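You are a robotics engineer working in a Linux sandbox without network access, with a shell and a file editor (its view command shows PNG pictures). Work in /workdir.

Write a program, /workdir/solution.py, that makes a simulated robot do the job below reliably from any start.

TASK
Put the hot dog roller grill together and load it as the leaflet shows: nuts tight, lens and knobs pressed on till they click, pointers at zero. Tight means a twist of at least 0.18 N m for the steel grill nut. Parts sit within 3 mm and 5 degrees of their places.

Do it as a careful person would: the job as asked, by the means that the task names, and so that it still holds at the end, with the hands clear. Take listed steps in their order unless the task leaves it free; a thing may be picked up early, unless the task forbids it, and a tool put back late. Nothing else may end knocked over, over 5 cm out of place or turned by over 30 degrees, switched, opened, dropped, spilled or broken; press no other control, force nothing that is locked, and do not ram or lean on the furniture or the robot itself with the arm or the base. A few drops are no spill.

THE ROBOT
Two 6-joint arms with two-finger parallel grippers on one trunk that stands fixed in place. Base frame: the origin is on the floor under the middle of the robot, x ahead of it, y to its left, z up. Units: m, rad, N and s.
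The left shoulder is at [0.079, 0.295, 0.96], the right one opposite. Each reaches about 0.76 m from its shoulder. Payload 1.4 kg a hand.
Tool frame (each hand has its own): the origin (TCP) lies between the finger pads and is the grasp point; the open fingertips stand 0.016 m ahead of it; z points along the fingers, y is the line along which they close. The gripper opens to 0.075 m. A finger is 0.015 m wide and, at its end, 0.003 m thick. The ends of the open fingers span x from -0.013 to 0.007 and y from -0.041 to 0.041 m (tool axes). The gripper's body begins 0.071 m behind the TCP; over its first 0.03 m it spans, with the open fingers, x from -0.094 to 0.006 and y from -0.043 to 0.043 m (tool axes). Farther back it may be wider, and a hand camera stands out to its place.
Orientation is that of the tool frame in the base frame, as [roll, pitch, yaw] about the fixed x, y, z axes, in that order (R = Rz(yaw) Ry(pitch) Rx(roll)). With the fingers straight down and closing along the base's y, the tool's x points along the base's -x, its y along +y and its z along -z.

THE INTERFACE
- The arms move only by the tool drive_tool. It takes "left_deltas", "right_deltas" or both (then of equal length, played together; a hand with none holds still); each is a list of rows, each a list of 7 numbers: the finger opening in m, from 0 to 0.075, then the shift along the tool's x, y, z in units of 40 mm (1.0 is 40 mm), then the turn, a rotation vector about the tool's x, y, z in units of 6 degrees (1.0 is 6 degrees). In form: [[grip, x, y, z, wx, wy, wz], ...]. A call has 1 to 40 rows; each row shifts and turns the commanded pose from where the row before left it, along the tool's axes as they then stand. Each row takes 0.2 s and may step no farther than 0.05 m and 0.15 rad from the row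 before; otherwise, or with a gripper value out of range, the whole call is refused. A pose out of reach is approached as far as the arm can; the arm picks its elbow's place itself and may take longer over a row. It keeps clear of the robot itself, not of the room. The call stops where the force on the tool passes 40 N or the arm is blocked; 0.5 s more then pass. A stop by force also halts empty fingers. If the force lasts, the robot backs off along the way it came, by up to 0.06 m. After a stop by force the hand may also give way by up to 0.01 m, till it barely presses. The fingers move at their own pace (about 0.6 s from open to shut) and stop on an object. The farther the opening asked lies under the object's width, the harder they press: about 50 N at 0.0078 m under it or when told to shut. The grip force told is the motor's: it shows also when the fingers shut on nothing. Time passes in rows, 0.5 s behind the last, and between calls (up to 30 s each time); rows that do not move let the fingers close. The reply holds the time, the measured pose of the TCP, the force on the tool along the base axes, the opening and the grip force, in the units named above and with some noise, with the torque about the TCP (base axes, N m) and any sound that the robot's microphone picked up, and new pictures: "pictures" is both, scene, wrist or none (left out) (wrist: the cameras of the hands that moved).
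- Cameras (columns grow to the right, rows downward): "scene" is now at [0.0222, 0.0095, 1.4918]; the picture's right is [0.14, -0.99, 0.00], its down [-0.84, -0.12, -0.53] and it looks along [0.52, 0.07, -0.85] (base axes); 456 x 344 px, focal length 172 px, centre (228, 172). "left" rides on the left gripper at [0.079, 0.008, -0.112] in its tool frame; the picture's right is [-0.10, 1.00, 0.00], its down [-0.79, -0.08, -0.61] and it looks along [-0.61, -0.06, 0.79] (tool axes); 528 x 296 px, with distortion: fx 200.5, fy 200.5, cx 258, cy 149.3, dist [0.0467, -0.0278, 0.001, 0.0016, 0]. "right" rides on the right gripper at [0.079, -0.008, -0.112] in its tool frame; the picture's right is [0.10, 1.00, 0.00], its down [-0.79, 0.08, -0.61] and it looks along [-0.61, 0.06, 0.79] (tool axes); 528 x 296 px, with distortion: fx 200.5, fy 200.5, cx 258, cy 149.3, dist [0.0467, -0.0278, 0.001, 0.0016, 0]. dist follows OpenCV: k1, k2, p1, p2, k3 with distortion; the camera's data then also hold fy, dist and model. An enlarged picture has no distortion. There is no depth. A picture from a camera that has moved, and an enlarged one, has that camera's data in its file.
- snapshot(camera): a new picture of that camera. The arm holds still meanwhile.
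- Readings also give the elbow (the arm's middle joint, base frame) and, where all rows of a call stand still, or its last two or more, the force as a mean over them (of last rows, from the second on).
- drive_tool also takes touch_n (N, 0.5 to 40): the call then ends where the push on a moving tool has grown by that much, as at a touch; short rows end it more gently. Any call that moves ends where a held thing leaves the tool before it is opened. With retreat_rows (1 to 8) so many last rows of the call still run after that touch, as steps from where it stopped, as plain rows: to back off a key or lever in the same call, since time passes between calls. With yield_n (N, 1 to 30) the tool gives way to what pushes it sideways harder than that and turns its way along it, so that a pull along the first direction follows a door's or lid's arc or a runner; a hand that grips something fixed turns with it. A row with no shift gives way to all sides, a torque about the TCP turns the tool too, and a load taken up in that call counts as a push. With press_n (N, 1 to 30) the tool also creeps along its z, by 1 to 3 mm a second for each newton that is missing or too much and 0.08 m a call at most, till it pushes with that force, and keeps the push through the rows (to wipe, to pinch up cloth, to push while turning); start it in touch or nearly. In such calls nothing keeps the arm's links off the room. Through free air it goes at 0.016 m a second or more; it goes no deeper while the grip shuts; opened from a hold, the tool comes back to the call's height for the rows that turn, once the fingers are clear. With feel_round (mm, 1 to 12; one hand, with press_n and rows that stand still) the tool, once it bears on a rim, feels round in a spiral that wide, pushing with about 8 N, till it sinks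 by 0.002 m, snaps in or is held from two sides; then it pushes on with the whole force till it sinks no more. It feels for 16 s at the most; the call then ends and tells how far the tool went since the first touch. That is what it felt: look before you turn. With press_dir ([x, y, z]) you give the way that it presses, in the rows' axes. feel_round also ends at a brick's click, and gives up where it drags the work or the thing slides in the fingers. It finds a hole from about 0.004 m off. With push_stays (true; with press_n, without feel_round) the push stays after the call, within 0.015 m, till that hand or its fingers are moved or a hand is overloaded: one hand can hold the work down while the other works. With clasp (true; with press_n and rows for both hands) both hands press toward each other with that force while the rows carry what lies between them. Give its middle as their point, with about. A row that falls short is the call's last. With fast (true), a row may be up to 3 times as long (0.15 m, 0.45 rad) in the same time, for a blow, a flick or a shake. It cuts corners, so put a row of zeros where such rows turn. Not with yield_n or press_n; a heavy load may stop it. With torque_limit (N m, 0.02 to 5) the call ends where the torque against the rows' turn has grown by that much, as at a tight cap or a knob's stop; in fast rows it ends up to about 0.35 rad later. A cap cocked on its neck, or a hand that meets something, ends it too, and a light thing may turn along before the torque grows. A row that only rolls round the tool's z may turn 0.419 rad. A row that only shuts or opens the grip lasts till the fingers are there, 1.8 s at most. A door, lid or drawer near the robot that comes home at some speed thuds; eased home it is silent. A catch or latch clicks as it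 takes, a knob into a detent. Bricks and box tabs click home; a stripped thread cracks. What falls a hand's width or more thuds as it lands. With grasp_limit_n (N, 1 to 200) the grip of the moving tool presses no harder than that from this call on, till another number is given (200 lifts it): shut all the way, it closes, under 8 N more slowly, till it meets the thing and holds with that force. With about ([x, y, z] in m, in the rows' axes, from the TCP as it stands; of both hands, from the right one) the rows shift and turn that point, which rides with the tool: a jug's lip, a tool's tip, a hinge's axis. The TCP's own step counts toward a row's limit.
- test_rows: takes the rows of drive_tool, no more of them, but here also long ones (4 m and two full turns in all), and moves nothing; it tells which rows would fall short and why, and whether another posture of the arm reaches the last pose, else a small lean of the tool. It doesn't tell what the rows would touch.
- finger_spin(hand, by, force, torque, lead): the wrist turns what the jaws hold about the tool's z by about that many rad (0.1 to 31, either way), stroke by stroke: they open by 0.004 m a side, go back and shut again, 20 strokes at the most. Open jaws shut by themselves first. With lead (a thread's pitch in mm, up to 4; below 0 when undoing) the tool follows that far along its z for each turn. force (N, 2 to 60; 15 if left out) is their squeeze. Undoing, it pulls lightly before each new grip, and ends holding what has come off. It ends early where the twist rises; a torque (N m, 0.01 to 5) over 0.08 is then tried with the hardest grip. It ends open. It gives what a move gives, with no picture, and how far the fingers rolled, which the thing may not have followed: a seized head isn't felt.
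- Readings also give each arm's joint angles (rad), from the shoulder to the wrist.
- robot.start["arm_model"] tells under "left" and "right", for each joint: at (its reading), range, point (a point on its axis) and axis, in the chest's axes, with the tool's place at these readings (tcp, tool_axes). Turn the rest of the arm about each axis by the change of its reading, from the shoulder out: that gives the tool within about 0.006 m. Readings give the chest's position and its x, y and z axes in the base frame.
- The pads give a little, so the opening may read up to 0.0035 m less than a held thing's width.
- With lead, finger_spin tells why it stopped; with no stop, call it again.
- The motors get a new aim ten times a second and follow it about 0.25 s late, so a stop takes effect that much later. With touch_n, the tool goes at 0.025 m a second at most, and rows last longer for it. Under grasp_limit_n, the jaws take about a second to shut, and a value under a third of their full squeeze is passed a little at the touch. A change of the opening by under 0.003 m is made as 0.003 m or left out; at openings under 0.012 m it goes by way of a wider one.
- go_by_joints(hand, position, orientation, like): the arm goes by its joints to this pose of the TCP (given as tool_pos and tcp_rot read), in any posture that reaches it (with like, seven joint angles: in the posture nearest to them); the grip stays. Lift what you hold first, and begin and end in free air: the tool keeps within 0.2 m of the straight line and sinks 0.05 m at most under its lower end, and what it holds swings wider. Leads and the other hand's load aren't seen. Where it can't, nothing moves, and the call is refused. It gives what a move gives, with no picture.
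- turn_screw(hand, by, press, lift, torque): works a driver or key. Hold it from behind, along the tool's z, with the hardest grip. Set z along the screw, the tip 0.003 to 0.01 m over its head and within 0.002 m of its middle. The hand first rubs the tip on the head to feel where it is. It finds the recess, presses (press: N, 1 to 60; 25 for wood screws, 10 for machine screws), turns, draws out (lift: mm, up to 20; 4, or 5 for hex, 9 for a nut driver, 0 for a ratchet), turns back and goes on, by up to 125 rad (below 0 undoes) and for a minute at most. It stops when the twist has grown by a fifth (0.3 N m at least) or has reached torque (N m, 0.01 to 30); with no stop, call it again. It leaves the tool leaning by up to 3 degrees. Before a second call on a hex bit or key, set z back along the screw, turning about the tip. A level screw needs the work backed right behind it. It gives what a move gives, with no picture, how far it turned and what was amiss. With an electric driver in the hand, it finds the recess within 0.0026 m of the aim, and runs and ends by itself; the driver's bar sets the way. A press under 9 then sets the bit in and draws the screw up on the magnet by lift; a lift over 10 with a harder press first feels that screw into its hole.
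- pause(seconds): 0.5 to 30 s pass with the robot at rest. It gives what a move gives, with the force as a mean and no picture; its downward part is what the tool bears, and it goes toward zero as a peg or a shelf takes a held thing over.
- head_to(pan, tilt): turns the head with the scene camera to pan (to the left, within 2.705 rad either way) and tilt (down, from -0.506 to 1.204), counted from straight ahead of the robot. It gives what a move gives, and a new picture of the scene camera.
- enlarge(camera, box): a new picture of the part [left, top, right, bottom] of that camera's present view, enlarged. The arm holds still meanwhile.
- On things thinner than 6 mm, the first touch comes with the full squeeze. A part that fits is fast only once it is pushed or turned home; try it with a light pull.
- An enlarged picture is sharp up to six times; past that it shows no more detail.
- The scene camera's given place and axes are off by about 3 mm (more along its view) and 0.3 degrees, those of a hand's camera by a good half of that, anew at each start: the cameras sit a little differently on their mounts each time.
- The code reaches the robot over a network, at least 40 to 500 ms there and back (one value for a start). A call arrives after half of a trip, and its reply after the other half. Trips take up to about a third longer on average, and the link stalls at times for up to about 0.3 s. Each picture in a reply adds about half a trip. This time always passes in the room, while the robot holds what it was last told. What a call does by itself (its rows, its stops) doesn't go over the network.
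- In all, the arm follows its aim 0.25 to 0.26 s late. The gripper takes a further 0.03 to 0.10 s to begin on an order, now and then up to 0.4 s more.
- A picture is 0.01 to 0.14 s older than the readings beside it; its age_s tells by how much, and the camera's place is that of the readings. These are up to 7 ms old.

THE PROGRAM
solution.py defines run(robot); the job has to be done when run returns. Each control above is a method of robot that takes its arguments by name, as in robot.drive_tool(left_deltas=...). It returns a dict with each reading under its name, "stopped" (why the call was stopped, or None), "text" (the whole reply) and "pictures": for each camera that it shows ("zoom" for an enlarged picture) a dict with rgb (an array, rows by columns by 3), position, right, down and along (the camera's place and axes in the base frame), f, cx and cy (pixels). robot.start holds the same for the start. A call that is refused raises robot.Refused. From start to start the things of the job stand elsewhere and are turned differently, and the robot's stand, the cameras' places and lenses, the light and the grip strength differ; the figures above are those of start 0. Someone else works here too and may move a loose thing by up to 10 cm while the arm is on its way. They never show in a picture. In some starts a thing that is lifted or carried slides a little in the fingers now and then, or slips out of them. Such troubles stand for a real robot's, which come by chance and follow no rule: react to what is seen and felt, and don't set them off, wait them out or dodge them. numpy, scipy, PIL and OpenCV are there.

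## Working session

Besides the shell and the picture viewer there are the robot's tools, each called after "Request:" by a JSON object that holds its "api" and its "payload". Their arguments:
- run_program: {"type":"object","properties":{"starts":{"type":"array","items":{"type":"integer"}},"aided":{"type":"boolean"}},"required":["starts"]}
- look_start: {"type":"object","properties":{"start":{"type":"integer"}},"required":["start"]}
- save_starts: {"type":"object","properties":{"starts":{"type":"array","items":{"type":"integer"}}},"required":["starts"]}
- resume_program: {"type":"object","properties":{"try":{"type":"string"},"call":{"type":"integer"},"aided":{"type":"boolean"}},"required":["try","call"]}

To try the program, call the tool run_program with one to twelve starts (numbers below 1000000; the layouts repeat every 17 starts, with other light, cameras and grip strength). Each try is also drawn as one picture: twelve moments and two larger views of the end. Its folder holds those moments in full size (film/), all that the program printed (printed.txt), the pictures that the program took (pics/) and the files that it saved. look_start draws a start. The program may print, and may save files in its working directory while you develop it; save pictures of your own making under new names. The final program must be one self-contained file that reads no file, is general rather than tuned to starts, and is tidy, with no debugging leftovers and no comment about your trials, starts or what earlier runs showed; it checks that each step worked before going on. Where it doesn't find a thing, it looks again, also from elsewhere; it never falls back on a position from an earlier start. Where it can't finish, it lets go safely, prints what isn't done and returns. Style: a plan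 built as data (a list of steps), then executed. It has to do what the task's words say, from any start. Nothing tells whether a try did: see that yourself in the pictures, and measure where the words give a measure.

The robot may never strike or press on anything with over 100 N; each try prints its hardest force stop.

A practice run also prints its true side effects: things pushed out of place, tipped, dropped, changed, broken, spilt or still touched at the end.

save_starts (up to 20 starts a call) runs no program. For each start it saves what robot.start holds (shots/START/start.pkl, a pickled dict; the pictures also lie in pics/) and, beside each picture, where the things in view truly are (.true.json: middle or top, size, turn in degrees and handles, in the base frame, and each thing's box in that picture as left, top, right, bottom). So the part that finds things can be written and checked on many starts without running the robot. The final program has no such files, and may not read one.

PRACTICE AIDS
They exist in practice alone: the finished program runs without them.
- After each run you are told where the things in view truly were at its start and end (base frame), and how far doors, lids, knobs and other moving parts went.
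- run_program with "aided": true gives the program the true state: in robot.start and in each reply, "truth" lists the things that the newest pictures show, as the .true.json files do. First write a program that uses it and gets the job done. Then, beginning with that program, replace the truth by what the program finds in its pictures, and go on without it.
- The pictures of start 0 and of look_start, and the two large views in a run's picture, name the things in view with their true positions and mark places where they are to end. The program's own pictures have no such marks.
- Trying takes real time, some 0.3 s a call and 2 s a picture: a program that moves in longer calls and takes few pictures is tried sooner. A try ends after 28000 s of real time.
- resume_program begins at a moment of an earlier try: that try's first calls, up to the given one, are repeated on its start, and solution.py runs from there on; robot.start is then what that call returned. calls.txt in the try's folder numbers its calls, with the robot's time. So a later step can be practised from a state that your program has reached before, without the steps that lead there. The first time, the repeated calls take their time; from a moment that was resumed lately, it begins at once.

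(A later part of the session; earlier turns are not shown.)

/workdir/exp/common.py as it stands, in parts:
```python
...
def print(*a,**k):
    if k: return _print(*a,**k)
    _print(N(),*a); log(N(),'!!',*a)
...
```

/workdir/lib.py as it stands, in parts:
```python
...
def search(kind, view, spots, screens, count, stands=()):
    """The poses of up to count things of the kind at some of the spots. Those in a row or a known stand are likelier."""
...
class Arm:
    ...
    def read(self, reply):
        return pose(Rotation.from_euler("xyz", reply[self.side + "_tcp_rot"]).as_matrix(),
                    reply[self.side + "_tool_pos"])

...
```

```bash
cd /workdir && cat src/b_shape.py src/d_vision.py
```

```text
# ---------------------------------------------------------------- shapes

class Shape:
    """A rigid thing: convex solids, and the edges that pictures show of it. Built in mm."""

    PITCH = 0.7

    def __init__(self):
        self.solids, self.corners, self.rods, self.balls = [], [], [], []
        self.points, self.steps = np.zeros((0, 3)), np.zeros((0, 3))

    def solid(self, corners):
        corners = np.asarray(corners, float) * MM
        planes = ConvexHull(corners).equations
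        self.solids.append(planes[np.unique(planes.round(5), axis=0, return_index=True)[1]])
        self.corners.append(corners)
        return self

    def _edge(self, points, steps):
        self.points = np.r_[self.points, points * MM]
        self.steps = np.r_[self.steps, np.broadcast_to(steps, points.shape) * MM]
        return self

    def line(self, *path):
        for a, b in zip(np.array(path[:-1], float), np.array(path[1:], float)):
            n = int(norm(b - a) / self.PITCH) + 1
            self._edge(a + np.outer(np.arange(n) + 0.5, b - a) / n, (b - a) / n)
        return self

    def ring(self, centre, radius, axis=EZ):
        u, v = across(axis)
        n = int(2 * np.pi * radius / self.PITCH * 2) + 1
        t = np.arange(n)[:, None] * 2 * np.pi / n
        return self._edge(np.array(centre) + radius * (np.cos(t) * u + np.sin(t) * v),
                          (np.cos(t) * v - np.sin(t) * u) * 2 * np.pi * radius / n)

    def prism(self, outline, along, edges=True):
        a = np.asarray(outline, float)
        b = a + along
        if edges:
            self.line(*a, a[0]).line(*b, b[0])
            for p, q in zip(a, b):
                self.line(p, q)
        return self.solid(np.r_[a, b])

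    def box(self, x, y, z, edges=True):
        outline = [(x[i], y[j], z[0]) for i, j in ((0, 0), (1, 0), (1, 1), (0, 1))]
        return self.prism(outline, (0, 0, z[1] - z[0]), edges)

    def outline(self, a, b, radius, side=(0, 0, 0)):
        """The outlines of a cylinder, which depend on the point of view; of its half toward side, if that is given."""
        self.rods.append((np.array(a, float) * MM, np.array(b, float) * MM, radius * MM, np.array(side, float)))
        return self

    def drum(self, a, b, radius, end_radius=None):
        u, v = across(np.subtract(b, a))
        t = np.linspace(0, 2 * np.pi, 16 if radius > 6 else 8, endpoint=False)[:, None]
        circle = np.cos(t) * u + np.sin(t) * v
        return self.solid(np.r_[radius * circle + a, (end_radius or radius) * circle + b])

    def rod(self, a, b, radius):
        return self.outline(a, b, radius).drum(a, b, radius)

    def ball(self, centre, radius, side):
        """The outline of the half of a ball that lies toward side."""
        self.balls.append((np.array(centre, float) * MM, radius * MM, np.array(side, float)))
        return self

    def add(self, other, T):
        """Take in the solids of another shape at T."""
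        for planes, corners in zip(other.solids, other.corners):
            normals = planes[:, :3] @ T[:3, :3].T
            self.solids.append(np.c_[normals, planes[:, 3] - normals @ T[:3, 3]])
            self.corners.append(apply(T, corners))
        return self

    def edges(self, eye):
        """Points on all edges and outlines as seen from eye, and the steps between them."""
        points, steps = [self.points], [self.steps]
        for a, b, radius, side in self.rods:
            axis = unit(b - a)
            out = eye - a - (eye - a) @ axis * axis
            k = radius / max(norm(out), radius)
            n = int(norm(b - a) / MM / self.PITCH) + 1
            for sign in (1, -1):
                rim = radius * (k * unit(out) + sign * np.sqrt(1 - k * k) * np.cross(axis, unit(out)))
                points.append(a + rim + np.outer(np.arange(n) + 0.5, b - a) / n)
                steps.append(np.tile((b - a) / n * (rim @ side >= 0), (n, 1)))
        for centre, radius, side in self.balls:
            k = min(radius / norm(eye - centre), 1.0)
            u, v = across(eye - centre)
            t = np.linspace(0, 2 * np.pi, 96, endpoint=False)[:, None]
            r = radius * np.sqrt(1 - k * k)
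            rim = radius * k * unit(eye - centre) + r * (np.cos(t) * u + np.sin(t) * v)
            points.append(centre + rim)
            steps.append((np.cos(t) * v - np.sin(t) * u) * r * 2 * np.pi / 96 * (rim @ side > 0)[:, None])
        return np.concatenate(points), np.concatenate(steps)

    def surface(self):
        """Points spread over the edges and corners."""
        return np.concatenate([self.edges(EZ)[0][::14], *[corners[::2] for corners in self.corners]])

    def hides(self, eye, points, margin):
        """Which points the solids, grown by margin, hide from the eye."""
        hidden = np.zeros(len(points), bool)
        rays = points - eye
        for planes in self.solids:
            room = margin - planes[:, :3] @ eye - planes[:, 3]
            rate = rays @ planes[:, :3].T
            t = room / np.where(np.abs(rate) < 1e-12, 1e-12, rate)
            enter = np.where(rate < 0, t, 0).max(axis=1, initial=0)
            leave = np.where(rate >= 0, t, 1).min(axis=1, initial=1)
            hidden |= enter < leave
        return hidden

    def gap(self, points, most):
        """A lower bound for each point's distance from the solids, up to most; below 0 inside."""
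        def near(points, corners):
            return np.all((points > corners.min(axis=0) - most) & (points < corners.max(axis=0) + most), axis=1)

        gaps = np.full(len(points), float(most))
        rows = np.flatnonzero(near(points, np.concatenate(self.corners)))
        for planes, corners in zip(self.solids, self.corners) if len(rows) else ():
            close = rows[near(points[rows], corners)]
            gaps[close] = np.minimum(gaps[close], (points[close] @ planes[:, :3].T + planes[:, 3]).max(axis=1))
        return gaps


# ---------------------------------------------------------------- fitting shapes to pictures

def camera_pose(picture):
    axes = np.array([picture["right"], picture["down"], picture["along"]], float).T
    return pose(Rotation.from_matrix(axes).as_matrix(), picture["position"])


class View:
    """One picture without distortion, and the pose of its camera in the frame of the work.

    Screens are (shape, pose, margin) of whatever may hide things.
    """

    def __init__(self, picture, camera=None):
        self.camera = camera_pose(picture) if camera is None else camera
        self.f = picture["f"]
        self.centre = np.array([picture["cx"], picture["cy"]]) - 0.5
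        self.rgb = np.ascontiguousarray(picture["rgb"][..., :3])
        if picture.get("dist") is not None:
            K = np.array([[self.f, 0, self.centre[0]], [0, self.f, self.centre[1]], [0, 0, 1]])
            size = self.rgb.shape[1::-1]
            maps = cv2.initUndistortRectifyMap(K, np.array(picture["dist"], float), None, K, size, cv2.CV_32FC1)
            self.rgb = cv2.remap(self.rgb, *maps, cv2.INTER_LINEAR, borderMode=cv2.BORDER_REPLICATE)
        self.size = np.array(self.rgb.shape[1::-1])
        mix = np.array([[0.33, 0.5, 0.17], [0.6, -0.6, 0], [0.35, 0.35, -0.7]], np.float32)
        tone = 255 * (self.rgb.astype(np.float32) / 255) ** 0.8
        self.image = cv2.GaussianBlur(tone @ mix.T, (0, 0), 0.8)
        self.maps, self.screens = {}, []

    def project(self, points):
        c = apply(inv(self.camera), points)
        return c[..., :2] / np.maximum(c[..., 2:], 1e-3) * self.f + self.centre

    def rays(self, pixels):
        d = (np.asarray(pixels, float) - self.centre) / self.f
        return np.concatenate([d, np.ones_like(d[..., :1])], axis=-1) @ self.camera[:3, :3].T

    def at_height(self, pixels, z):
        d = self.rays(pixels)
        return self.camera[:3, 3] + d * ((z - self.camera[2, 3]) / d[..., 2:])

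    def holds(self, pixels, margin=3):
        return np.all((pixels >= margin) & (pixels <= self.size - 1 - margin), axis=-1)

    def hidden(self, points, screens=()):
        """Which points lie behind the given screens or the view's own."""
        hidden = np.zeros(len(points), bool)
        for shape, T, margin in [*screens, *self.screens]:
            hidden[~hidden] = shape.hides(apply(inv(T), self.camera[:3, 3]), apply(inv(T), points[~hidden]), margin)
        return hidden

    def sample(self, image, pixels):
        flat = pixels.reshape(len(pixels), -1, 2).astype(np.float32)
        out = cv2.remap(image, flat[..., 0], flat[..., 1], cv2.INTER_LINEAR, borderMode=cv2.BORDER_REPLICATE)
        return out.reshape(pixels.shape[:-1] + image.shape[2:])

    def edge_maps(self, reach):
        """For each of 12 directions, how clear an edge across it lies near each pixel (0 to 1)."""
        if None not in self.maps:
            gx, gy = (cv2.Sobel(self.image, cv2.CV_32F, i, 1 - i) / 8 for i in (1, 0))
            xx, xy, yy = (cv2.GaussianBlur((a * b).sum(axis=2), (0, 0), 1.0)
                          for a, b in ((gx, gx), (gx, gy), (gy, gy)))
            strength = np.sqrt(np.hypot(xx - yy, 2 * xy))
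            angle = 0.5 * np.arctan2(2 * xy, xx - yy)
            crest = strength / (cv2.dilate(strength, np.ones((5, 5), np.uint8)) + 0.3)
            clear = crest ** 2 * strength ** 2 / (strength ** 2 + 6.0)
            self.maps[None] = [clear * np.cos(angle - k * np.pi / 12) ** 16 for k in range(12)]
        if reach not in self.maps:
            disc = cv2.getStructuringElement(cv2.MORPH_ELLIPSE, (2 * reach + 1,) * 2)
            self.maps[reach] = np.array([cv2.GaussianBlur(cv2.dilate(m, disc), (0, 0), 0.5 + 0.6 * reach)
                                         for m in self.maps[None]])
        return self.maps[reach]

    def normals(self, points, steps):
        pixels = self.project(points)
        along = self.project(points + steps) - pixels
        return pixels, unit(along[..., ::-1] * (1, -1)), norm(along)

    def visible(self, shape, T, screens=(), spacing=5.0):
        """Evenly spaced edge points of the shape at T that this picture shows, in the shape's frame."""
        eye = apply(inv(T), self.camera[:3, 3])
        points, steps = shape.edges(eye)
        pixels, _, length = self.normals(apply(T, points), steps @ T[:3, :3].T)
        ahead = apply(inv(self.camera) @ T, points)[:, 2] > 0.02
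        run = np.cumsum(length * (self.holds(pixels) & ahead)) // spacing
        keep = np.flatnonzero(np.diff(run, prepend=0) > 0)
        keep = keep[~shape.hides(eye, points[keep], -0.15 * MM)]
        keep = keep[~self.hidden(apply(T, points[keep]), screens)]
        return points[keep], steps[keep]

    def nearest_edges(self, pixels, normals, reach):
        """Along each normal: how far off the likeliest edge lies, and how clear it is (0 to 1)."""
        n = int(np.ceil(reach)) + 2
        s = np.arange(-n, n + 1.0)
        tangents = normals[:, ::-1] * (1, -1)
        patch = self.sample(self.image, pixels[:, None, None] + s[:, None, None] * normals[:, None, None]
                            + np.array([-1.5, 0, 1.5])[:, None] * tangents[:, None, None])
        profile = patch.mean(axis=2)
        slope = norm(profile[:, 2:] - profile[:, :-2]) / 2
        askew = norm(patch[:, 2:-2, 2] - patch[:, 2:-2, 0]) / 3
        before, here, after = slope[:, :-2], slope[:, 1:-1], slope[:, 2:]
        clear = here ** 2 / (here ** 2 + 6.0) * (here >= before) * (here > after) * (askew < 0.6 * here)
        place = s[2:-2] + 0.5 * (after - before) / np.maximum(2 * here - before - after, 1e-6) * (clear > 0)
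        best = np.argmax(clear * here ** 0.3 * np.exp(-2 * (place / reach) ** 2), axis=1)
        rows = np.arange(len(pixels))
        return place[rows, best], clear[rows, best] * self.holds(pixels)


class Fit:
    """A pose found in pictures, its covariance, and the share of its edges that the pictures bear out."""

    def __init__(self, T, covariance, share, count):
        self.T, self.covariance, self.share, self.count = T, covariance, share, count


def rate_poses(shape, poses, views, screens=(), reach=2, spacing=8.0, like=None):
    """How well the edges of the shape meet the pictures' edges at each of many like poses."""
    total, count = np.zeros(len(poses)), 0
    for view in views:
        points, steps = view.visible(shape, poses[len(poses) // 2] if like is None else like, screens, spacing)
        if not len(points):
            continue
        maps = view.edge_maps(reach)
        for i in range(0, len(poses), 2000):
            turns = poses[i:i + 2000, :3, :3].transpose(0, 2, 1)
            pixels, normals, _ = view.normals(points @ turns + poses[i:i + 2000, None, :3, 3], steps @ turns)
            k = np.rint(np.arctan2(normals[..., 1], normals[..., 0]) * 12 / np.pi).astype(int) % 12
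            u, v = np.clip(np.rint(pixels), 0, view.size - 1).astype(int).transpose(2, 0, 1)
            total[i:i + 2000] += np.where(view.holds(pixels), maps[k, v, u], 0.2).sum(axis=1)
        count += len(points)
    return total / max(count, 1)


def refine(shape, T, views, prior, covariance, screens=(), reaches=(8, 6, 4, 3, 2.5, 2, 2), spacing=5.0):
    """Pull the shape's edges onto the pictures' edges, from T on, held near the prior pose."""
    weight_of_prior = np.linalg.inv(covariance)
    for i, reach in enumerate(reaches):
        if i % 3 == 0:
            seen = [view.visible(shape, T, screens, spacing) for view in views]
        rows, errors, clears = [np.zeros((0, 6))], [np.zeros(0)], [np.zeros(0)]
        for view, (points, steps) in zip(views, seen):
            if len(points):
                world = apply(T, points)
                pixels, normals, _ = view.normals(world, steps @ T[:3, :3].T)
                error, clear = view.nearest_edges(pixels, normals, reach)
                rows.append(pixel_rates(view, world, pixels, normals, T[:3, 3]))
                errors.append(error)
                clears.append(clear)
        J, error, clear = np.concatenate(rows), np.concatenate(errors), np.concatenate(clears)
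        away, d = offset(prior, T), np.zeros(6)
        for _ in range(4):
            left = error - J @ d
            w = clear / (1 + (left / (0.35 * reach)) ** 2) ** 2 / (0.6 * reach) ** 2
            information = J.T @ (J * w[:, None]) + weight_of_prior
            d = np.linalg.solve(information, J.T @ (w * error) - weight_of_prior @ away)
        T = nudged(T, d)
    share = np.mean(clear * np.exp(-(left / 1.2) ** 2)) if len(error) else 0.0
    return Fit(T, np.linalg.inv(information), share, len(error))


def pixel_rates(view, points, pixels, normals, centre):
    """How each pixel moves along its normal as the points are nudged about centre."""
    R = view.camera[:3, :3]
    depth = (points - view.camera[:3, 3]) @ R[:, 2]
    pull = np.c_[normals * view.f, -((pixels - view.centre) * normals).sum(axis=1)] / depth[:, None] @ R.T
    return np.c_[pull, np.cross(points - centre, pull)]


def locate(shape, prior, covariance, views, screens=(), enough=0.72, samples=2000):
    """Search the poses that the covariance allows around the prior, and refine the best of them."""
    first = refine(shape, prior, views, prior, covariance, screens)
    if first.share >= enough or not first.count:
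        return first
    random = np.random.default_rng(0)
    values, vectors = np.linalg.eigh(covariance)
    root = vectors * np.sqrt(np.maximum(values, 0))
    kept = np.zeros((1, 6))
    for scale, reach in ((1.0, 6), (0.4, 3), (0.15, 2)):
        z = np.r_[kept, kept[random.integers(len(kept), size=samples)] + scale * random.normal(size=(samples, 6))]
        poses = nudged(prior, z @ root.T)
        score = rate_poses(shape, poses, views, screens, reach, 14.0, prior) - 0.003 * (z ** 2).sum(axis=1)
        best = np.argsort(-score)[:20]
        kept = z[best]
    fits = [refine(shape, T, views, prior, covariance, screens) for T in poses[best[:3]]]
    whiten = np.linalg.inv(root)
    return max([first, *fits], key=lambda fit: fit.share - 0.003 * norm(whiten @ offset(prior, fit.T)) ** 2)


def zoom_box(wide, points, most):
    """The part of a wide view, of its own proportions, that shows the points; at most so many times enlarged."""
    points = points[apply(inv(wide.camera), points)[:, 2] > 0.02]
    pixels = np.clip(wide.project(points), 0, wide.size) if len(points) else np.array([(0, 0), wide.size])
    low, high = pixels.min(axis=0), pixels.max(axis=0)
    size = wide.size * np.clip(((high - low) / wide.size).max(), 1 / most, 0.9)
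    corner = np.clip((low + high - size) / 2, 0, wide.size - size)
    return [int(c) for c in (*corner, *(corner + size))]


def padded(points, margin):
    return (np.reshape(points, (-1, 1, 3)) + margin * np.r_[np.eye(3), -np.eye(3)]).reshape(-1, 3)


def stitch(views, frame, x, y):
    """One picture, from straight above at 1 mm a pixel, of the ranges x and y of a frame, out of views with one eye."""
    eye = apply(inv(frame), views[0].camera[:3, 3])
    rows, columns = np.arange(x[1], x[0], -MM), np.arange(y[1], y[0], -MM)
    points = apply(frame, np.c_[tuple(grid(rows, columns, [0]))]).reshape(len(rows), -1, 3)
    total, weight = np.zeros(points.shape, np.float32), np.full(points.shape[:2] + (1,), 1e-6, np.float32)
    for view in views:
        pixels = view.project(points)
        inside = np.minimum(pixels, view.size - 1 - pixels).min(axis=2, keepdims=True).clip(0, 60) ** 2
        total += inside * view.sample(view.rgb, pixels)
        weight += inside
    picture = dict(rgb=(total / weight).astype(np.uint8), f=eye[2] / MM,
                   cx=(y[1] - eye[1]) / MM + 0.5, cy=(x[1] - eye[0]) / MM + 0.5)
    return View(picture, frame @ pose(np.array([-EY, -EX, -EZ]).T, eye))
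```

```bash
cd /workdir && sed -n 283,292p src/j_job.py; awk '/STEP lens/,/STEP left knob/' runs/024_start49/trace.txt | grep -A24 ">> press" | grep -v -E "SEE|OVER|REALIGN" | cut -c1-170 | head -60
```

```text
            raise Trouble(f"the fingers missed the {kind.name}")
        arm.held, arm.sounds, thing.placed = thing, "", False
        arm.set_grip(inv(grasp.hold @ nudged(np.eye(4), miss)), spread((1, 0.6, 1), (1.5, 2, 1.5)))

    def pick(self, grasp, giver=None):
        """Take a thing up from where it lies, or from the other hand."""
        arm, thing = grasp.arm, grasp.thing
        self.take_hold(grasp)
        if giver:
            self.release(giver)
#488 >> press 
#489  swing r q [-10 -2 135 28 90 -2] miss [3.2 -2.4 -5.2 0.1 -0.9 -0.3] t 1037
#491   mv r way [4 -3 -24] miss [1.6 -1.9 -7.7 0.2 -0.3 0.0] lead [0 0 0] F [-1.3 -0.5 0.8] M [0.01 0.04 0.06] w 0.0
#492   mv r way [2 -2 -8] miss [0.4 -0.3 -1.7 0.2 -0.3 0.2] lead [1 -1 -5] F [0.9 0.0 1.1] M [0.01 0.06 -0.01] w 0.0
#493   mv r way [0 -0 -8] miss [4.3 -0.5 -0.4 0.1 -0.9 0.2] lead [1 -1 -5] F [0.5 -0.2 4.2] M [0.00 0.03 0.01] w 0.0 push [-0.0 -0.0 -2.0]
#494   mv r way [4 -1 -0] miss [5.0 -0.4 0.4 0.1 -0.9 0.1] lead [1 -1 -5] F [-0.8 0.5 5.6] M [-0.03 0.01 -0.03] w 0.0 push [-0.0 -0.0 -6.0]
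#495   mv r way [5 -0 0] miss [5.9 -0.5 1.1 0.1 -1.2 0.3] lead [1 -1 -5] F [-0.6 -0.1 8.4] M [0.05 0.02 0.00] w 0.0 push [-0.0 -0.0 -10.0]
#496   mv r way [6 -0 1] miss [6.9 -0.9 2.0 -0.0 -1.3 0.2] lead [1 -1 -5] F [1.8 0.5 10.9] M [-0.03 0.03 0.01] w 0.0 push [-0.0 -0.0 -14.0]
#497   mv r way [7 -1 2] miss [7.6 -1.1 2.2 0.0 -1.4 0.4] lead [1 -1 -5] F [0.6 -0.9 14.5] M [-0.02 0.03 0.05] w 0.0 push [-0.0 -0.0 -17.0]
#498   mv r way [8 -1 2] miss [8.4 -1.3 2.8 -0.0 -1.7 0.3] lead [1 -1 -5] F [1.2 -0.5 15.7] M [0.00 0.04 0.01] w 0.0 push [-0.0 -0.0 -20.0]
#499   mv r way [8 -1 3] miss [3.5 -0.6 -0.4 0.1 -0.6 0.3] lead [1 -1 -5] F [-0.3 0.0 1.6] M [-0.03 -0.03 0.04] w 0.0
#500   mv r way [4 -1 35] miss [3.0 -0.5 2.2 0.0 -1.0 0.4] lead [1 -1 -5] F [-0.2 -0.8 -0.5] M [0.01 -0.03 0.00] w 0.0
#500 !! lens: the lens hasn't clicked
#500 >> recover {'keep_hold': True}
#502  jaws r 0.0 -> 0.0 f 45 moved [-0.0 -0.0 -0.1 -0.1 0.0 -0.0] F [0.4 0.0 -0.5]
#503   mv r way [0 0 35] miss [3.7 -2.8 -2.9 -0.1 -1.1 0.3] lead [0 0 0] F [-0.3 -1.0 -0.6] M [-0.01 -0.04 0.05] w 0.0
#504 >> pick lens right cost 3.0 hold [-0 0 20] tilt 0 lean 0 [-87.5 0.0 46.0] yaw 20.0
#504 >> take_hold lens right
#505  swing r q [-7 10 123 44 90 -23] miss [3.6 -1.2 -6.5 0.3 -0.3 0.6] t 1059
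#507   mv r way [3 -0 -31] miss [1.6 -0.1 -8.3 0.3 -0.3 0.8] lead [0 0 0] F [1.1 0.8 0.7] M [-0.02 0.02 -0.03] w 34.9
#508   mv r way [2 -0 -28] miss [1.2 -0.1 -1.9 0.3 -0.4 0.2] lead [1 -0 -6] F [0.9 0.1 0.2] M [0.01 -0.01 -0.01] w 34.9
#509   mv r way [1 -0 -2] miss [1.1 -0.8 0.3 0.1 -0.0 0.2] lead [2 -0 -7] F [0.3 0.1 0.0] M [0.00 0.00 0.04] w 34.9
--
#529 >> press 
#530  swing r q [-10 -1 135 29 91 -1] miss [2.8 -3.1 -5.4 0.2 -1.2 -0.1] t 1089
#532   mv r way [4 -3 -24] miss [2.0 -1.7 -7.9 0.4 -0.5 0.0] lead [0 0 0] F [-0.3 -0.5 1.2] M [0.03 0.01 0.00] w 0.0
#533   mv r way [2 -2 -8] miss [0.9 -0.5 -2.4 0.1 -0.0 0.1] lead [1 -1 -6] F [0.1 0.8 1.6] M [0.00 0.01 -0.03] w 0.0
#534   mv r way [1 -0 -8] miss [6.1 -1.5 0.5 -0.2 -1.3 0.2] lead [1 -1 -6] F [0.4 -0.3 3.2] M [-0.01 0.01 0.04] w 0.0 push [-0.0 -0.0 -2.0]
#535   mv r way [6 -1 1] miss [6.6 -1.4 0.8 -0.2 -1.4 0.2] lead [1 -1 -6] F [1.4 -0.5 4.7] M [-0.01 0.01 0.00] w 0.0 push [-0.0 -0.0 -6.0]
#536   mv r way [7 -1 1] miss [8.2 -1.7 1.5 -0.3 -1.6 0.3] lead [1 -1 -6] F [0.9 -0.8 8.6] M [-0.01 0.01 0.00] w 0.0 push [-0.0 -0.0 -10.0]
#537   mv r way [8 -2 2] miss [5.8 -1.0 -0.2 -0.2 -1.0 0.3] lead [1 -1 -6] F [0.6 0.2 0.7] M [-0.05 0.00 -0.03] w 0.0
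#538   mv r way [6 -1 35] miss [2.8 -0.8 2.3 -0.2 -0.8 0.4] lead [1 -1 -6] F [-0.4 -0.1 -1.0] M [-0.01 -0.01 0.01] w 0.0
#538 !! lens: the lens hasn't clicked
#538 >> recover {'keep_hold': False}
#540  jaws r 0.0 -> 0.0 f 45 moved [0.1 0.5 -0.0 -0.1 0.0 0.1] F [0.0 -0.7 -0.3]
#541   mv r way [0 0 35] miss [3.3 -1.9 -3.8 0.0 -1.1 0.2] lead [0 0 0] F [-0.3 -0.2 -1.1] M [0.00 -0.02 0.01] w 0.0
#542 >> pick lens right cost 3.0 hold [-0 0 20] tilt 0 lean 0 [-87.5 0.0 46.0] yaw -10.0
#542 >> take_hold lens right
#543  swing r q [-11 10 122 44 91 2] miss [4.1 -2.2 -6.6 0.5 -0.4 0.0] t 1106
#545   mv r way [3 -2 -31] miss [1.8 -2.2 -8.2 0.6 -0.3 0.1] lead [0 0 0] F [-0.4 0.2 0.5] M [0.00 0.03 0.06] w 34.9
#546   mv r way [2 -2 -28] miss [0.4 -0.8 -2.4 0.3 -0.0 -0.0] lead [1 -2 -6] F [-0.1 -0.3 0.1] M [0.00 0.01 0.02] w 34.9
#547   mv r way [0 -1 -2] miss [0.6 -0.4 -0.4 -0.1 -0.0 0.3] lead [2 -2 -7] F [0.3 0.3 -0.4] M [0.04 0.01 -0.04] w 34.9
#548  jaws r 0.0 -> 19.6 f 59 moved [-1.0 -0.2 -0.6 0.1 0.3 -0.0] F [-0.1 -0.2 0.2]
#549   mv r way [-0 -0 39] miss [4.5 -1.2 -4.2 -0.1 -0.7 0.3] lead [0 0 0] F [-0.8 -0.4 -0.1] M [0.01 0.00 0.00] w 19.6
--
#565 >> press 
#566  swing r q [-11 -1 135 29 90 -1] miss [3.3 -1.8 -6.1 -0.0 -1.2 0.7] t 1134
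#568   mv r way [4 -1 -24] miss [2.4 -0.9 -7.8 0.2 -0.6 0.5] lead [0 0 0] F [-0.1 -0.1 1.5] M [0.01 0.01 0.01] w 0.0
#569   mv r way [2 -1 -8] miss [0.5 -0.6 -1.3 0.2 -0.2 0.1] lead [2 -1 -5] F [2.1 -0.2 -0.1] M [0.01 0.05 -0.05] w 0.0
#570   mv r way [1 -1 -7] miss [5.9 -1.7 0.5 -0.0 -1.0 0.1] lead [2 -1 -5] F [-0.6 0.1 1.4] M [0.00 0.00 0.02] w 0.0 push [-0.0 -0.0 -2.0]
#571   mv r way [6 -2 1] miss [6.4 -1.8 0.9 -0.0 -1.0 0.0] lead [2 -1 -5] F [-0.6 0.0 4.8] M [0.00 0.04 0.03] w 0.0 push [-0.0 -0.0 -6.0]
#572   mv r way [6 -2 1] miss [7.3 -2.1 1.3 -0.1 -1.2 0.0] lead [2 -1 -5] F [0.4 -0.7 8.4] M [0.01 0.00 0.03] w 0.0 push [-0.0 -0.0 -10.0]
#573   mv r way [7 -2 1] miss [8.4 -2.1 2.4 -0.1 -1.5 0.2] lead [2 -1 -5] F [1.3 -0.4 11.8] M [0.03 0.04 0.00] w 0.0 push [-0.0 -0.0 -14.0]
#574   mv r way [8 -2 2] miss [5.4 -1.6 0.2 -0.1 -1.1 0.1] lead [2 -1 -5] F [-1.7 0.4 1.7] M [0.00 -0.01 -0.02] w 0.0
#575   mv r way [5 -2 35] miss [2.6 -0.8 1.7 0.1 -0.7 0.1] lead [2 -1 -5] F [1.0 0.6 -0.6] M [-0.02 -0.01 -0.01] w 0.0
#575 !! lens: the lens hasn't clicked
#575 >> recover {'keep_hold': True}
#577  jaws r 0.0 -> 0.0 f 45 moved [0.1 0.3 -0.0 -0.1 0.0 0.1] F [-0.5 -0.6 -0.2]
#578   mv r way [0 0 35] miss [2.9 -1.9 -3.6 -0.2 -0.7 -0.0] lead [0 0 0] F [-0.4 -1.0 -0.2] M [-0.02 0.01 0.00] w 0.0
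#579 >> pick lens right cost 3.0 hold [-0 0 20] tilt 0 lean 0 [-87.5 0.0 46.0] yaw -20.0
```

```bash
cd /workdir && for d in runs/024_start5[234] runs/021_start3[468] runs/020_start2[0259]; do echo == $d; awk '/>> press/{p=1} /== STEP/{p=0} p' $d/trace.txt | grep -E "swing|push|HEARD|!!|press" | sed -E 's/ lead/ L/; s/ w [0-9.]+//; s/ M \[[^]]*\]//' | awk '/push/{last=$0; n++; next} {if(last){print n" pushes, last: "last; last="";n=0}; print}' | cut -c1-150; done 2>/dev/null | head -70
```

```text
== runs/024_start52
#767 >> press 
#768  swing l q [34 54 56 56 90 -2] miss [0.2 -2.5 2.6 -0.4 -0.1 -0.3] t 1351
4 pushes, last: #777   mv l way [2 -1 1] miss [2.4 -0.4 2.1 -0.2 -0.9 0.3] L [0 -3 3] F [-0.4 0.7 12.4] push [-0.0 -0.0 -14.0]
#778 HEARD snap
1 pushes, last: #778   mv l way [2 -0 2] miss [2.5 -0.6 3.2 -0.3 -0.9 0.3] L [0 -3 3] F [-0.7 1.2 16.1] push [-0.0 -0.0 -17.0]
#837 >> press 
#838  swing l q [29 46 70 49 90 -2] miss [1.2 -0.9 4.2 -0.6 -0.2 -0.1] t 1432
4 pushes, last: #845   mv l way [2 -1 1] miss [2.3 -1.3 1.9 -0.0 -0.5 0.0] L [0 -1 2] F [-2.4 0.9 14.1] push [-0.0 -0.0 -14.0]
#846 HEARD snap
1 pushes, last: #846   mv l way [2 -1 2] miss [2.4 -1.6 3.3 -0.1 -0.5 0.0] L [0 -1 2] F [-0.8 1.1 17.0] push [-0.0 -0.0 -17.0]
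#977 >> press 
== runs/024_start53
#813 >> press 
#814  swing l q [4 23 109 39 92 0] miss [0.7 -2.0 1.1 0.1 -0.5 -0.4] t 1520
4 pushes, last: #821   mv l way [2 0 0] miss [1.7 0.4 0.8 0.1 -0.2 0.2] L [-1 -1 -1] F [-0.2 0.4 15.4] push [-0.0 -0.0 -14.0]
#822 HEARD snap
1 pushes, last: #822   mv l way [2 0 1] miss [1.9 0.1 1.7 0.0 -0.4 0.1] L [-1 -1 -1] F [-1.3 0.7 17.8] push [-0.0 -0.0 -17.0]
#853 >> press 
#854  swing l q [-3 15 119 36 92 -0] miss [0.7 0.6 1.2 -0.0 -0.3 0.6] t 1570
4 pushes, last: #861   mv l way [2 -0 0] miss [1.8 -0.1 0.1 0.0 -0.3 -0.1] L [-1 1 -2] F [-1.0 -0.1 15.1] push [-0.0 -0.0 -14.0]
#862 HEARD snap
1 pushes, last: #862   mv l way [2 -0 0] miss [2.6 0.1 1.2 0.1 -0.4 -0.2] L [-1 1 -2] F [-1.3 0.3 17.6] push [-0.0 -0.0 -17.0]
#886 >> press 
#887  swing l q [9 31 96 44 91 -1] miss [1.9 0.5 2.3 -0.1 -0.5 0.6] t 1616
4 pushes, last: #894   mv l way [2 -1 -0] miss [2.0 -0.2 0.2 0.1 -0.6 -0.1] L [-0 1 -2] F [-1.3 -0.5 15.4] push [-0.0 -0.0 -14.0]
#895 HEARD snap
== runs/024_start54
#812 >> press 
#835 >> press 
#836  swing l q [35 50 61 48 90 3] miss [-1.0 -1.6 -1.7 0.4 0.2 -0.6] t 1535
4 pushes, last: #844   mv l way [2 -1 3] miss [2.1 -1.7 3.9 -0.3 -0.8 0.1] L [-1 -0 -3] F [1.5 -1.6 12.7] push [-0.0 -0.0 -14.0]
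#845 HEARD snap
1 pushes, last: #845   mv l way [2 -2 4] miss [2.8 -2.0 5.8 -0.4 -1.1 0.2] L [-1 -0 -3] F [1.8 0.0 14.7] push [-0.0 -0.0 -17.0]
#879 >> press 
#880  swing r q [26 45 72 48 88 1] miss [2.2 -1.5 2.3 0.0 -0.5 -0.5] t 1601
4 pushes, last: #887   mv r way [2 1 1] miss [2.2 1.0 2.2 0.1 -0.5 -0.1] L [-0 -1 -4] F [-0.4 0.0 13.9] push [-0.0 -0.0 -14.0]
#888 HEARD snap
== runs/021_start34
#552 >> press 
#575 >> press 
#576  swing l q [28 46 70 48 89 2] miss [1.7 -1.1 3.0 -0.2 -0.3 -0.6] t 1116
4 pushes, last: #585   mv l way [1 -1 2] miss [1.1 -0.8 2.5 -0.6 -0.6 0.0] L [1 -2 -2] F [2.6 -1.8 13.2] push [-0.0 -0.0 -14.0]
#586 HEARD snap
1 pushes, last: #586   mv l way [1 -1 3] miss [2.1 -0.5 4.5 -0.7 -0.5 0.0] L [1 -2 -2] F [-1.0 0.3 16.0] push [-0.0 -0.0 -17.0]
#612 >> press 
#613  swing r q [32 49 64 49 89 2] miss [0.5 1.7 4.1 0.3 -0.6 0.2] t 1174
4 pushes, last: #622   mv r way [2 1 2] miss [2.4 1.1 3.5 0.5 -0.7 -0.1] L [-0 1 -1] F [0.6 0.7 13.0] push [-0.0 -0.0 -14.0]
#623 HEARD snap
== runs/021_start36
== runs/021_start38
#519 >> press 
#520  swing r q [33 52 59 52 91 -4] miss [-0.2 -0.3 -1.0 -0.1 0.4 0.2] t 1148
4 pushes, last: #527   mv r way [2 1 1] miss [3.3 1.4 2.2 0.2 -1.0 -0.3] L [-1 -1 -3] F [-0.7 -0.5 12.4] push [-0.0 -0.0 -14.0]
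#528 HEARD snap
1 pushes, last: #528   mv r way [3 1 2] miss [2.6 1.3 3.3 0.2 -0.8 -0.3] L [-1 -1 -3] F [0.8 -0.1 17.7] push [-0.0 -0.0 -17.0]
#557 >> press 
#558  swing l q [34 47 67 44 89 2] miss [2.7 1.0 -0.9 0.3 0.2 -0.2] t 1208
4 pushes, last: #566   mv l way [2 -1 2] miss [1.7 -1.3 2.7 -0.3 -0.6 0.2] L [2 1 -2] F [0.4 -0.1 15.6] push [-0.0 -0.0 -14.0]
#567 HEARD snap
1 pushes, last: #567   mv l way [2 -1 3] miss [2.2 -1.7 4.5 -0.5 -0.8 0.2] L [2 1 -2] F [-0.9 0.4 16.4] push [-0.0 -0.0 -17.0]
#596 >> press 
== runs/020_start20
#548 >> press 
#549  swing l q [35 50 60 49 91 3] miss [-0.6 0.0 -0.6 -0.0 0.3 -0.1] t 1199
4 pushes, last: #556   mv l way [3 -3 3] miss [3.8 -3.1 4.6 -0.5 -1.1 -0.1] L [-1 1 -2] F [0.3 0.4 12.0] push [-0.0 -0.0 -14.0]
#557 HEARD snap
1 pushes, last: #557   mv l way [4 -3 5] miss [4.4 -2.5 6.0 -0.5 -1.1 0.0] L [-1 1 -2] F [1.2 -1.2 15.4] push [-0.0 -0.0 -17.0]
#588 >> press 
#589  swing r q [26 45 72 48 88 1] miss [2.0 -1.6 3.9 0.2 -0.4 -0.3] t 1266
```

```bash
cd /workdir && cp -r src src_ctx11 && cat src/a_geom.py src/h_head.py && cat /tmp/ed.py
```

```text
"""Assemble the hot dog roller grill and load it.

The head camera finds the grill and its parts by fitting edge models to enlarged pictures. The hand
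cameras correct the arms' own readings against the same models, and guide each grasp and each fit.
The job is the list of steps that make_plan returns; run works through it.
"""
import itertools
from contextlib import contextmanager, suppress
from dataclasses import dataclass, field

import cv2
import numpy as np
from scipy.spatial import ConvexHull
from scipy.spatial.transform import Rotation

MM = 0.001
DEG = np.pi / 180
EX, EY, EZ = np.eye(3)
SIGNS = (1, -1)


# ---------------------------------------------------------------- poses (4 x 4 matrices, or stacks of them)

def skew(v):
    return np.array([[0, -v[2], v[1]], [v[2], 0, -v[0]], [-v[1], v[0], 0]], float)


def pose(R=np.eye(3), p=(0, 0, 0)):
    R, p = np.asarray(R, float), np.asarray(p, float)
    T = np.zeros(np.broadcast_shapes(R.shape[:-2], p.shape[:-1]) + (4, 4))
    T[..., :3, :3], T[..., :3, 3], T[..., 3, 3] = R, p, 1
    return T


def turn(axis, angle):
    K, a = skew(axis), np.asarray(angle, float)[..., None, None]
    return pose(np.eye(3) + np.sin(a) * K + (1 - np.cos(a)) * (K @ K))


def at(x=0.0, y=0.0, z=0.0):
    return pose(p=np.stack(np.broadcast_arrays(x, y, z), axis=-1))


def inv(T):
    R = np.swapaxes(T[..., :3, :3], -1, -2)
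    return pose(R, -(R @ T[..., :3, 3:])[..., 0])


def apply(T, points):
    origin = T[:3, 3] if T.ndim == 2 else T[..., None, :3, 3]
    return np.asarray(points, float) @ np.swapaxes(T[..., :3, :3], -1, -2) + origin


def shifted(T, d):
    return pose(T[..., :3, :3], T[..., :3, 3] + d)


def nudged(T, d):
    """T shifted by d[:3] and turned by d[3:] about its own origin, along the outer axes."""
    d = np.array(d, float)
    return pose(Rotation.from_rotvec(d[..., 3:]).as_matrix() @ T[..., :3, :3], T[..., :3, 3] + d[..., :3])


def offset(A, B):
    """The nudge that takes pose A to pose B."""
    R = B[..., :3, :3] @ np.swapaxes(A[..., :3, :3], -1, -2)
    return np.concatenate([B[..., :3, 3] - A[..., :3, 3], Rotation.from_matrix(R).as_rotvec()], axis=-1)


def norm(v):
    return np.linalg.norm(v, axis=-1)


def unit(v):
    return np.asarray(v, float) / np.maximum(norm(v), 1e-12)[..., None]


def across(axis):
    """Two unit vectors at right angles to an axis and to each other."""
    u = unit(np.cross(axis, EX if abs(axis[0]) < 0.9 * norm(axis) else EY))
    return u, np.cross(unit(axis), u)


def heading(T):
    return np.arctan2(T[..., 1, 0], T[..., 0, 0])


def level(T, z):
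    """The upright pose at height z with the place and heading of T."""
    return at(T[..., 0, 3], T[..., 1, 3], z) @ turn(EZ, heading(T))


def wrapped(angle, period=2 * np.pi):
    return (angle + period / 2) % period - period / 2


def spread(shift_mm, turn_deg, axes=np.eye(4)):
    """Covariance of a pose from its standard deviations, which hold along the given axes."""
    A = np.kron(np.eye(2), axes[:3, :3]) * np.r_[np.ones(3) * shift_mm * MM, np.ones(3) * turn_deg * DEG]
    return A @ A.T


def grid(*ranges):
    """All combinations of the ranges' values, as one flat array per range."""
    return [a.ravel() for a in np.meshgrid(*[np.asarray(r, float) for r in ranges], indexing="ij")]


# ---------------------------------------------------------------- the head camera

class Head:
    """The scene camera. Its pictures define the frame of the work, levelled by the grill."""

    def __init__(self, robot):
        self.robot, self.fix = robot, np.eye(4)
        self.wide = View(robot.start["pictures"]["scene"])

    def take(self, picture):
        return View(picture, camera_pose(picture) @ self.fix)

    def face(self, point):
        d = point - self.wide.camera[:3, 3]
        reply = self.robot.head_to(pan=float(np.arctan2(d[1], d[0])),
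                                   tilt=float(min(np.arctan2(-d[2], norm(d[:2])), 1.2)))
        self.wide = self.take(reply["pictures"]["scene"])

    def view(self, points):
        return self.take(self.robot.enlarge(camera="scene", box=zoom_box(self.wide, points, 6))["pictures"]["zoom"])

    def tiles(self, leaflet):
        """Enlarged pictures of the table before and beside the leaflet."""
        square = np.c_[tuple(grid((-0.16, 0, 0.16), (-0.17, 0, 0.17), [0]))]
        return [self.view(apply(leaflet, square + (x, y, 0))) for y in (-0.45, -0.15, 0.15, 0.45) for x in (-0.24, 0.04)]

    def find_leaflet(self, grill):
        """The pose of the leaflet, which stands behind the grill."""
        behind = grill @ at(x=0.12)
        view = self.view(padded(apply(behind, LEAFLET.corners[0]), 0.03))
        return locate(LEAFLET, behind, spread((15, 10, 0.2), (0.1, 0.1, 4), behind), [view], [(GRILL, grill, 0)]).T

    def find_grill(self):
        """The pose of the grill. The head turns until it shows, faces it, and then stays as it is."""
        for point in ((0.55, 0, TABLE_Z), (0.45, -0.35, TABLE_Z), (0.45, 0.35, TABLE_Z)):
            self.face(point)
            grill = self.spot_grill()
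            if grill is not None:
                self.face(grill[:3, 3])
                return self.level_by(grill)
        raise Trouble("the grill is not to be seen")

    def spot_grill(self):
        """The pose of the grill at the first red patch that its edges fit, or None."""
        red, green, _ = np.moveaxis(self.wide.rgb.astype(float) + 1, -1, 0)
        mask = cv2.morphologyEx((red > 2.3 * green).astype(np.uint8), cv2.MORPH_CLOSE, np.ones((5, 5)))
        _, _, stats, centres = cv2.connectedComponentsWithStats(mask)
        for i in 1 + np.argsort(-stats[1:, cv2.CC_STAT_AREA])[:3]:
            middle = self.wide.at_height(centres[i], TABLE_Z + 0.04)
            view = self.view(padded(middle, 0.2))
            x, y = grid(*[np.arange(-0.07, 0.071, 0.005)] * 2)
            best = []
            for yaw in np.arctan2(middle[1], middle[0]) + np.arange(-90, 91, 3) * DEG:
                poses = at(middle[0] + x, middle[1] + y, TABLE_Z) @ turn(EZ, yaw)
                score = rate_poses(GRILL, poses, [view], reach=3, spacing=25)
                best.append((score.max(), poses[score.argmax()]))
            fits = [locate(GRILL, T, spread((5, 5, 4), (0.3, 0.3, 2)), [view])
                    for _, T in sorted(best, key=lambda b: -b[0])[:3]]
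            fit = max(fits, key=lambda f: f.share)
            if fit.share > 0.45:
                return fit.T
        return None

    def level_by(self, grill):
        """Measure the grill closely, and set the camera so that it stands level on the table. Returns its pose."""
        view, doubt = self.view(apply(grill, np.concatenate(GRILL.corners))), spread((5, 5, 4), (0.3, 0.3, 2))
        T = locate(GRILL, level(grill, TABLE_Z), doubt, [view], enough=1, samples=4000).T
        T = refine(GRILL, T, [view], level(T, TABLE_Z), doubt).T
        change = level(T, TABLE_Z) @ inv(T)
        self.fix = inv(view.camera) @ change @ view.camera
        self.wide.camera = change @ self.wide.camera
        return level(T, TABLE_Z)


import re
def sub(f,a,b,n=1):
    p='/workdir/src/'+f; s=open(p).read(); assert s.count(a)>=1,(f,a[:60]); assert n==0 or s.count(a)==n,(f,a[:60],s.count(a)); open(p,'w').write(s.replace(a,b))
```

```bash
cd /workdir && cat > /tmp/t.py <<'E'
import glob,re,numpy as np,collections
R=collections.defaultdict(list)
for f in sorted(glob.glob('/workdir/runs/02[014]*/trace.txt')):
    L=open(f).read().split('\n'); step=''
    for i,l in enumerate(L):
        if '== STEP' in l: step=re.sub(r' t \d+.*','',l.split('STEP ')[1])
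        if '<< lower True' in l:
            m=re.search(r'miss \[([^\]]*)\]',L[i-1]) or re.search(r'miss \[([^\]]*)\]',L[i-2])
            if not m: continue
            v=np.array(m.group(1).split(),float); nxt=next((x for x in L[i+1:i+14] if '<< check' in x),'')
            o=re.search(r'off \[([^\]]*)\]',nxt)
            k=step.split()[-1] if not step[-1].isdigit() else step.split()[0]
            R[k].append((np.hypot(*v[:2]),f.split('/')[-2],l.split()[0],v[:3],o.group(1) if o else None))
for k,v in R.items():
    print(k,len(v),np.percentile([x[0] for x in v],[50,90,100]).round(1))
    for x in sorted(v,key=lambda x:-x[0])[:3]: print('    ',round(x[0],1),*x[1:])
E
python3 /tmp/t.py; awk '/STEP drip/,/STEP roller 1/' runs/024_start49/trace.txt | grep -A14 -B12 "<< lower" | cut -c1-170 | head -40
```

```text
pan 18 [1.1 2.3 7.2]
     7.2 024_start49 #48 [-7.  -1.5 -2.3] 1.3 1.4 0.2 -0.1 -0.4 -0.4
     3.3 021_start34 #88 [2.6 2.1 0.3] -0.7 1.7 0.2 -0.0 -0.3 -0.1
     1.9 024_start54 #76 [ 1.8  0.5 -0.9] -0.9 -3.3 -0.1 0.5 0.7 -0.2
roller 66 [0.8 3.1 7.4]
     7.4 021_start36 #737 [-7.   2.3 -0.1] 3.5 4.2 0.0 -0.1 -0.1 -1.2
     6.8 021_start36 #594 [-6.6  1.5  0.2] 3.1 3.8 0.0 -0.2 -0.2 1.5
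     6.6 021_start36 #690 [-6.6  0.2 -1.4] 7.5 0.7 3.1 -7.1 -7.1 -0.1
cover 26 [1.  1.6 2.1]
     2.1 021_start36 #958 [-1.2 -1.7 -1.3] None
     2.0 020_start29 #245 [ 1.7 -1.1  3.7] 0.2 -1.9 1.4 -0.4 3.6 1.7
     1.6 021_start38 #307 [-1.6  0.1 -0.3] 1.1 0.6 -0.5 -0.1 -0.1 0.0
nut 19 [0.4 1.1 1.5]
     1.5 024_start53 #647 [-1.5  0.1  0.9] 0.0 0.0 0.2 0.1 0.0 0.0
     1.5 024_start54 #389 [-1.   1.1  0.2] -0.1 0.1 0.0 0.3 -0.1 0.0
     1.0 020_start20 #442 [-0.8  0.6  1.1] -0.1 -0.1 -0.6 0.2 -0.4 0.0
knob 20 [0.7 1.6 2.2]
     2.2 020_start22 #716 [0.7 2.1 0.8] -0.1 -0.4 -0.2 0.2 -0.1 -0.0
     2.1 024_start52 #972 [1.8 1.  3.1] -0.5 0.3 0.0 0.1 0.1 0.0
     1.5 021_start38 #591 [ 1.5 -0.2  3.3] -0.4 0.4 0.4 0.1 0.1 -0.0
guard 10 [0.4 1.5 1.8]
     1.8 024_start52 #1001 [ 1.7 -0.5  1.9] -0.4 0.5 0.6 0.7 -0.2 0.7
     1.4 020_start25 #608 [ 0.3 -1.4 -0.6] 0.2 1.1 0.6 0.2 0.4 0.2
     1.3 021_start34 #651 [ 0.1 -1.3 -1.3] -0.3 0.4 0.1 -0.3 -1.4 -0.1
wiener 18 [1.  2.9 3.3]
     3.3 020_start20 #723 [2.9 1.6 3. ] -0.2 -1.7 0.8 -1.2 0.0 -0.2
     2.9 020_start20 #752 [2.7 1.1 6.4] -0.9 -1.0 0.8 -1.3 0.0 -0.1
     2.9 020_start29 #690 [ 2.8 -0.6  6. ] 0.1 1.7 -0.1 1.1 0.0 0.1
lens 12 [0.5 1.3 2. ]
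     2.0 024_start54 #807 [ 1.8 -0.9  2.8] 0.1 0.3 1.7 -0.1 0.1 0.0
     1.3 021_start34 #547 [ 1.1 -0.7  1.5] -0.0 0.4 0.6 -0.2 0.0 0.0
     0.9 020_start25 #485 [ 0.3 -0.9 -0.5] -0.5 0.4 1.7 -0.0 -0.3 0.0
#38 SEE r grill ok share 0.69 n 225 off [-0.7 0.2 0.0 0.0 0.1 -0.0] sd [0.11 0.26 0.14 0.12 0.12 0.06] tool [0.5 -0.1 -0.0 -0.0 -0.1 -0.0] 0.4s
#39 OVER share 0.72 n 418 off [0.0 -0.1 0.3 -0.1 -0.2 -0.0]
#39 SEE r pan ok share 0.54 n 42 off [-0.1 -0.6 -0.1 -0.0 0.0 0.1] sd [0.47 0.71 0.61 0.42 0.36 0.38] tool [-0.0 -0.0 -0.0 -0.0 -0.0 0.0] 0.3s
#40   mv r way [-1 -2 -2] miss [-0.0 -0.1 0.0 -0.7 -0.1 -0.1] lead [1 0 -2] F [0.1 0.3 -2.0] M [-0.03 0.08 -0.01] w 2.4
#41   mv r way [-0 -0 0] miss [-0.0 -0.1 0.6 -0.1 -0.0 0.0] lead [1 0 -2] F [-1.0 0.4 -1.2] M [0.01 0.11 -0.02] w 2.4
#42   mv r way [-0 -0 -9] miss [-1.1 -1.0 -0.3 -0.1 0.1 0.0] lead [1 0 -2] F [0.1 -0.2 -1.1] M [-0.01 0.09 0.02] w 2.4 push [0.0 0.0 0.0]
#43   mv r way [-1 -1 -7] miss [-0.8 -1.0 -0.1 -0.1 0.2 0.0] lead [1 0 -2] F [0.0 -0.3 -0.8] M [0.06 0.08 -0.04] w 2.4 push [-0.0 -0.0 -0.0]
#44   mv r way [-1 -1 -7] miss [-1.5 -0.8 0.5 -0.0 0.2 -0.1] lead [1 0 -2] F [-0.2 -0.2 -1.4] M [0.01 0.09 -0.02] w 2.4 push [-0.0 -0.0 -0.0]
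#45   mv r way [-1 -1 -7] miss [-1.8 -1.0 0.0 -0.1 0.1 0.0] lead [1 0 -2] F [0.4 0.4 -1.3] M [0.01 0.06 0.01] w 2.4 push [-0.0 -0.0 -0.0]
#46   mv r way [-2 -1 -7] miss [-4.5 -1.2 -1.9 -0.1 0.9 0.0] lead [1 0 -2] F [-0.2 0.4 -0.6] M [0.05 0.04 -0.01] w 2.4 push [-0.0 -0.0 -0.0]
#47   mv r way [-5 -1 -7] miss [-7.4 -1.3 -3.7 -0.2 1.5 0.1] lead [1 0 -2] F [-0.3 -0.3 1.6] M [0.19 -0.12 0.11] w 2.4 push [-0.0 -0.0 -0.0]
#48   mv r way [-7 -1 -4] miss [-7.0 -1.5 -2.3 -0.2 1.6 0.4] lead [1 0 -2] F [-1.0 -0.5 2.6] M [0.36 -0.11 0.12] w 2.4 push [-0.0 -0.0 -1.2]
#48 << lower True [34.3 0.5 49.2] yaw -90.4
#50  jaws r 22.0 -> 22.3 f 0 moved [0.0 0.0 -0.0 0.0 -0.1 0.1] F [-0.6 -0.2 0.4]
#51   mv r way [-1 -0 35] miss [0.9 -0.0 2.6 0.0 -0.4 -0.0] lead [0 0 0] F [-0.4 0.0 -1.3] M [0.00 -0.01 -0.01] w 22.3
#51 >> centre drip pan
#51 >> look_down drip pan
#52  swing r q [-57 -17 115 80 90 0] miss [0.6 -1.4 1.9 -0.3 -0.2 -0.1] t 106
#53 OVER share 0.67 n 804 off [0.2 -0.4 -0.8 -0.1 0.1 -0.0]
#53 << check drip pan share 0.65 n 112 off [1.3 1.4 0.2 -0.1 -0.4 -0.4] sd [0.46 0.65 0.66 0.60 0.28 0.40] [27.9 1.3 45.2] yaw -90.4
#53 >> take_hold drip pan right
#54  swing r q [-16 15 117 44 90 67] miss [-0.3 0.7 -2.4 -0.1 0.4 -0.1] t 116
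#55 SEE r pan ok share 0.90 n 204 off [5.6 0.1 0.8 0.4 -0.6 -0.1] sd [0.14 0.08 0.37 0.17 0.32 0.10] tool [-2.4 0.3 -0.5 0.0 0.5 0.0] 0.5s
#56   mv r way [5 1 -27] miss [-1.0 1.4 -3.0 0.2 0.3 0.0] lead [0 0 0] F [-0.7 0.5 0.3] M [-0.03 0.02 0.01] w 22.3
#57   mv r way [-1 1 -19] miss [-0.7 0.6 -0.5 0.1 0.2 0.1] lead [-1 1 -2] F [0.3 0.8 0.0] M [-0.03 0.00 0.00] w 22.3
#58  jaws r 0.0 -> 2.4 f 59 moved [-0.2 0.4 -0.5 -0.0 0.1 -0.1] F [-1.0 -1.1 0.6]
#59   mv r way [-1 -1 0] miss [-3.5 -0.9 -0.6 -0.1 0.6 -0.1] lead [-1 1 -2] F [1.1 0.7 0.4] M [-0.11 -0.10 -0.03] w 2.4
```

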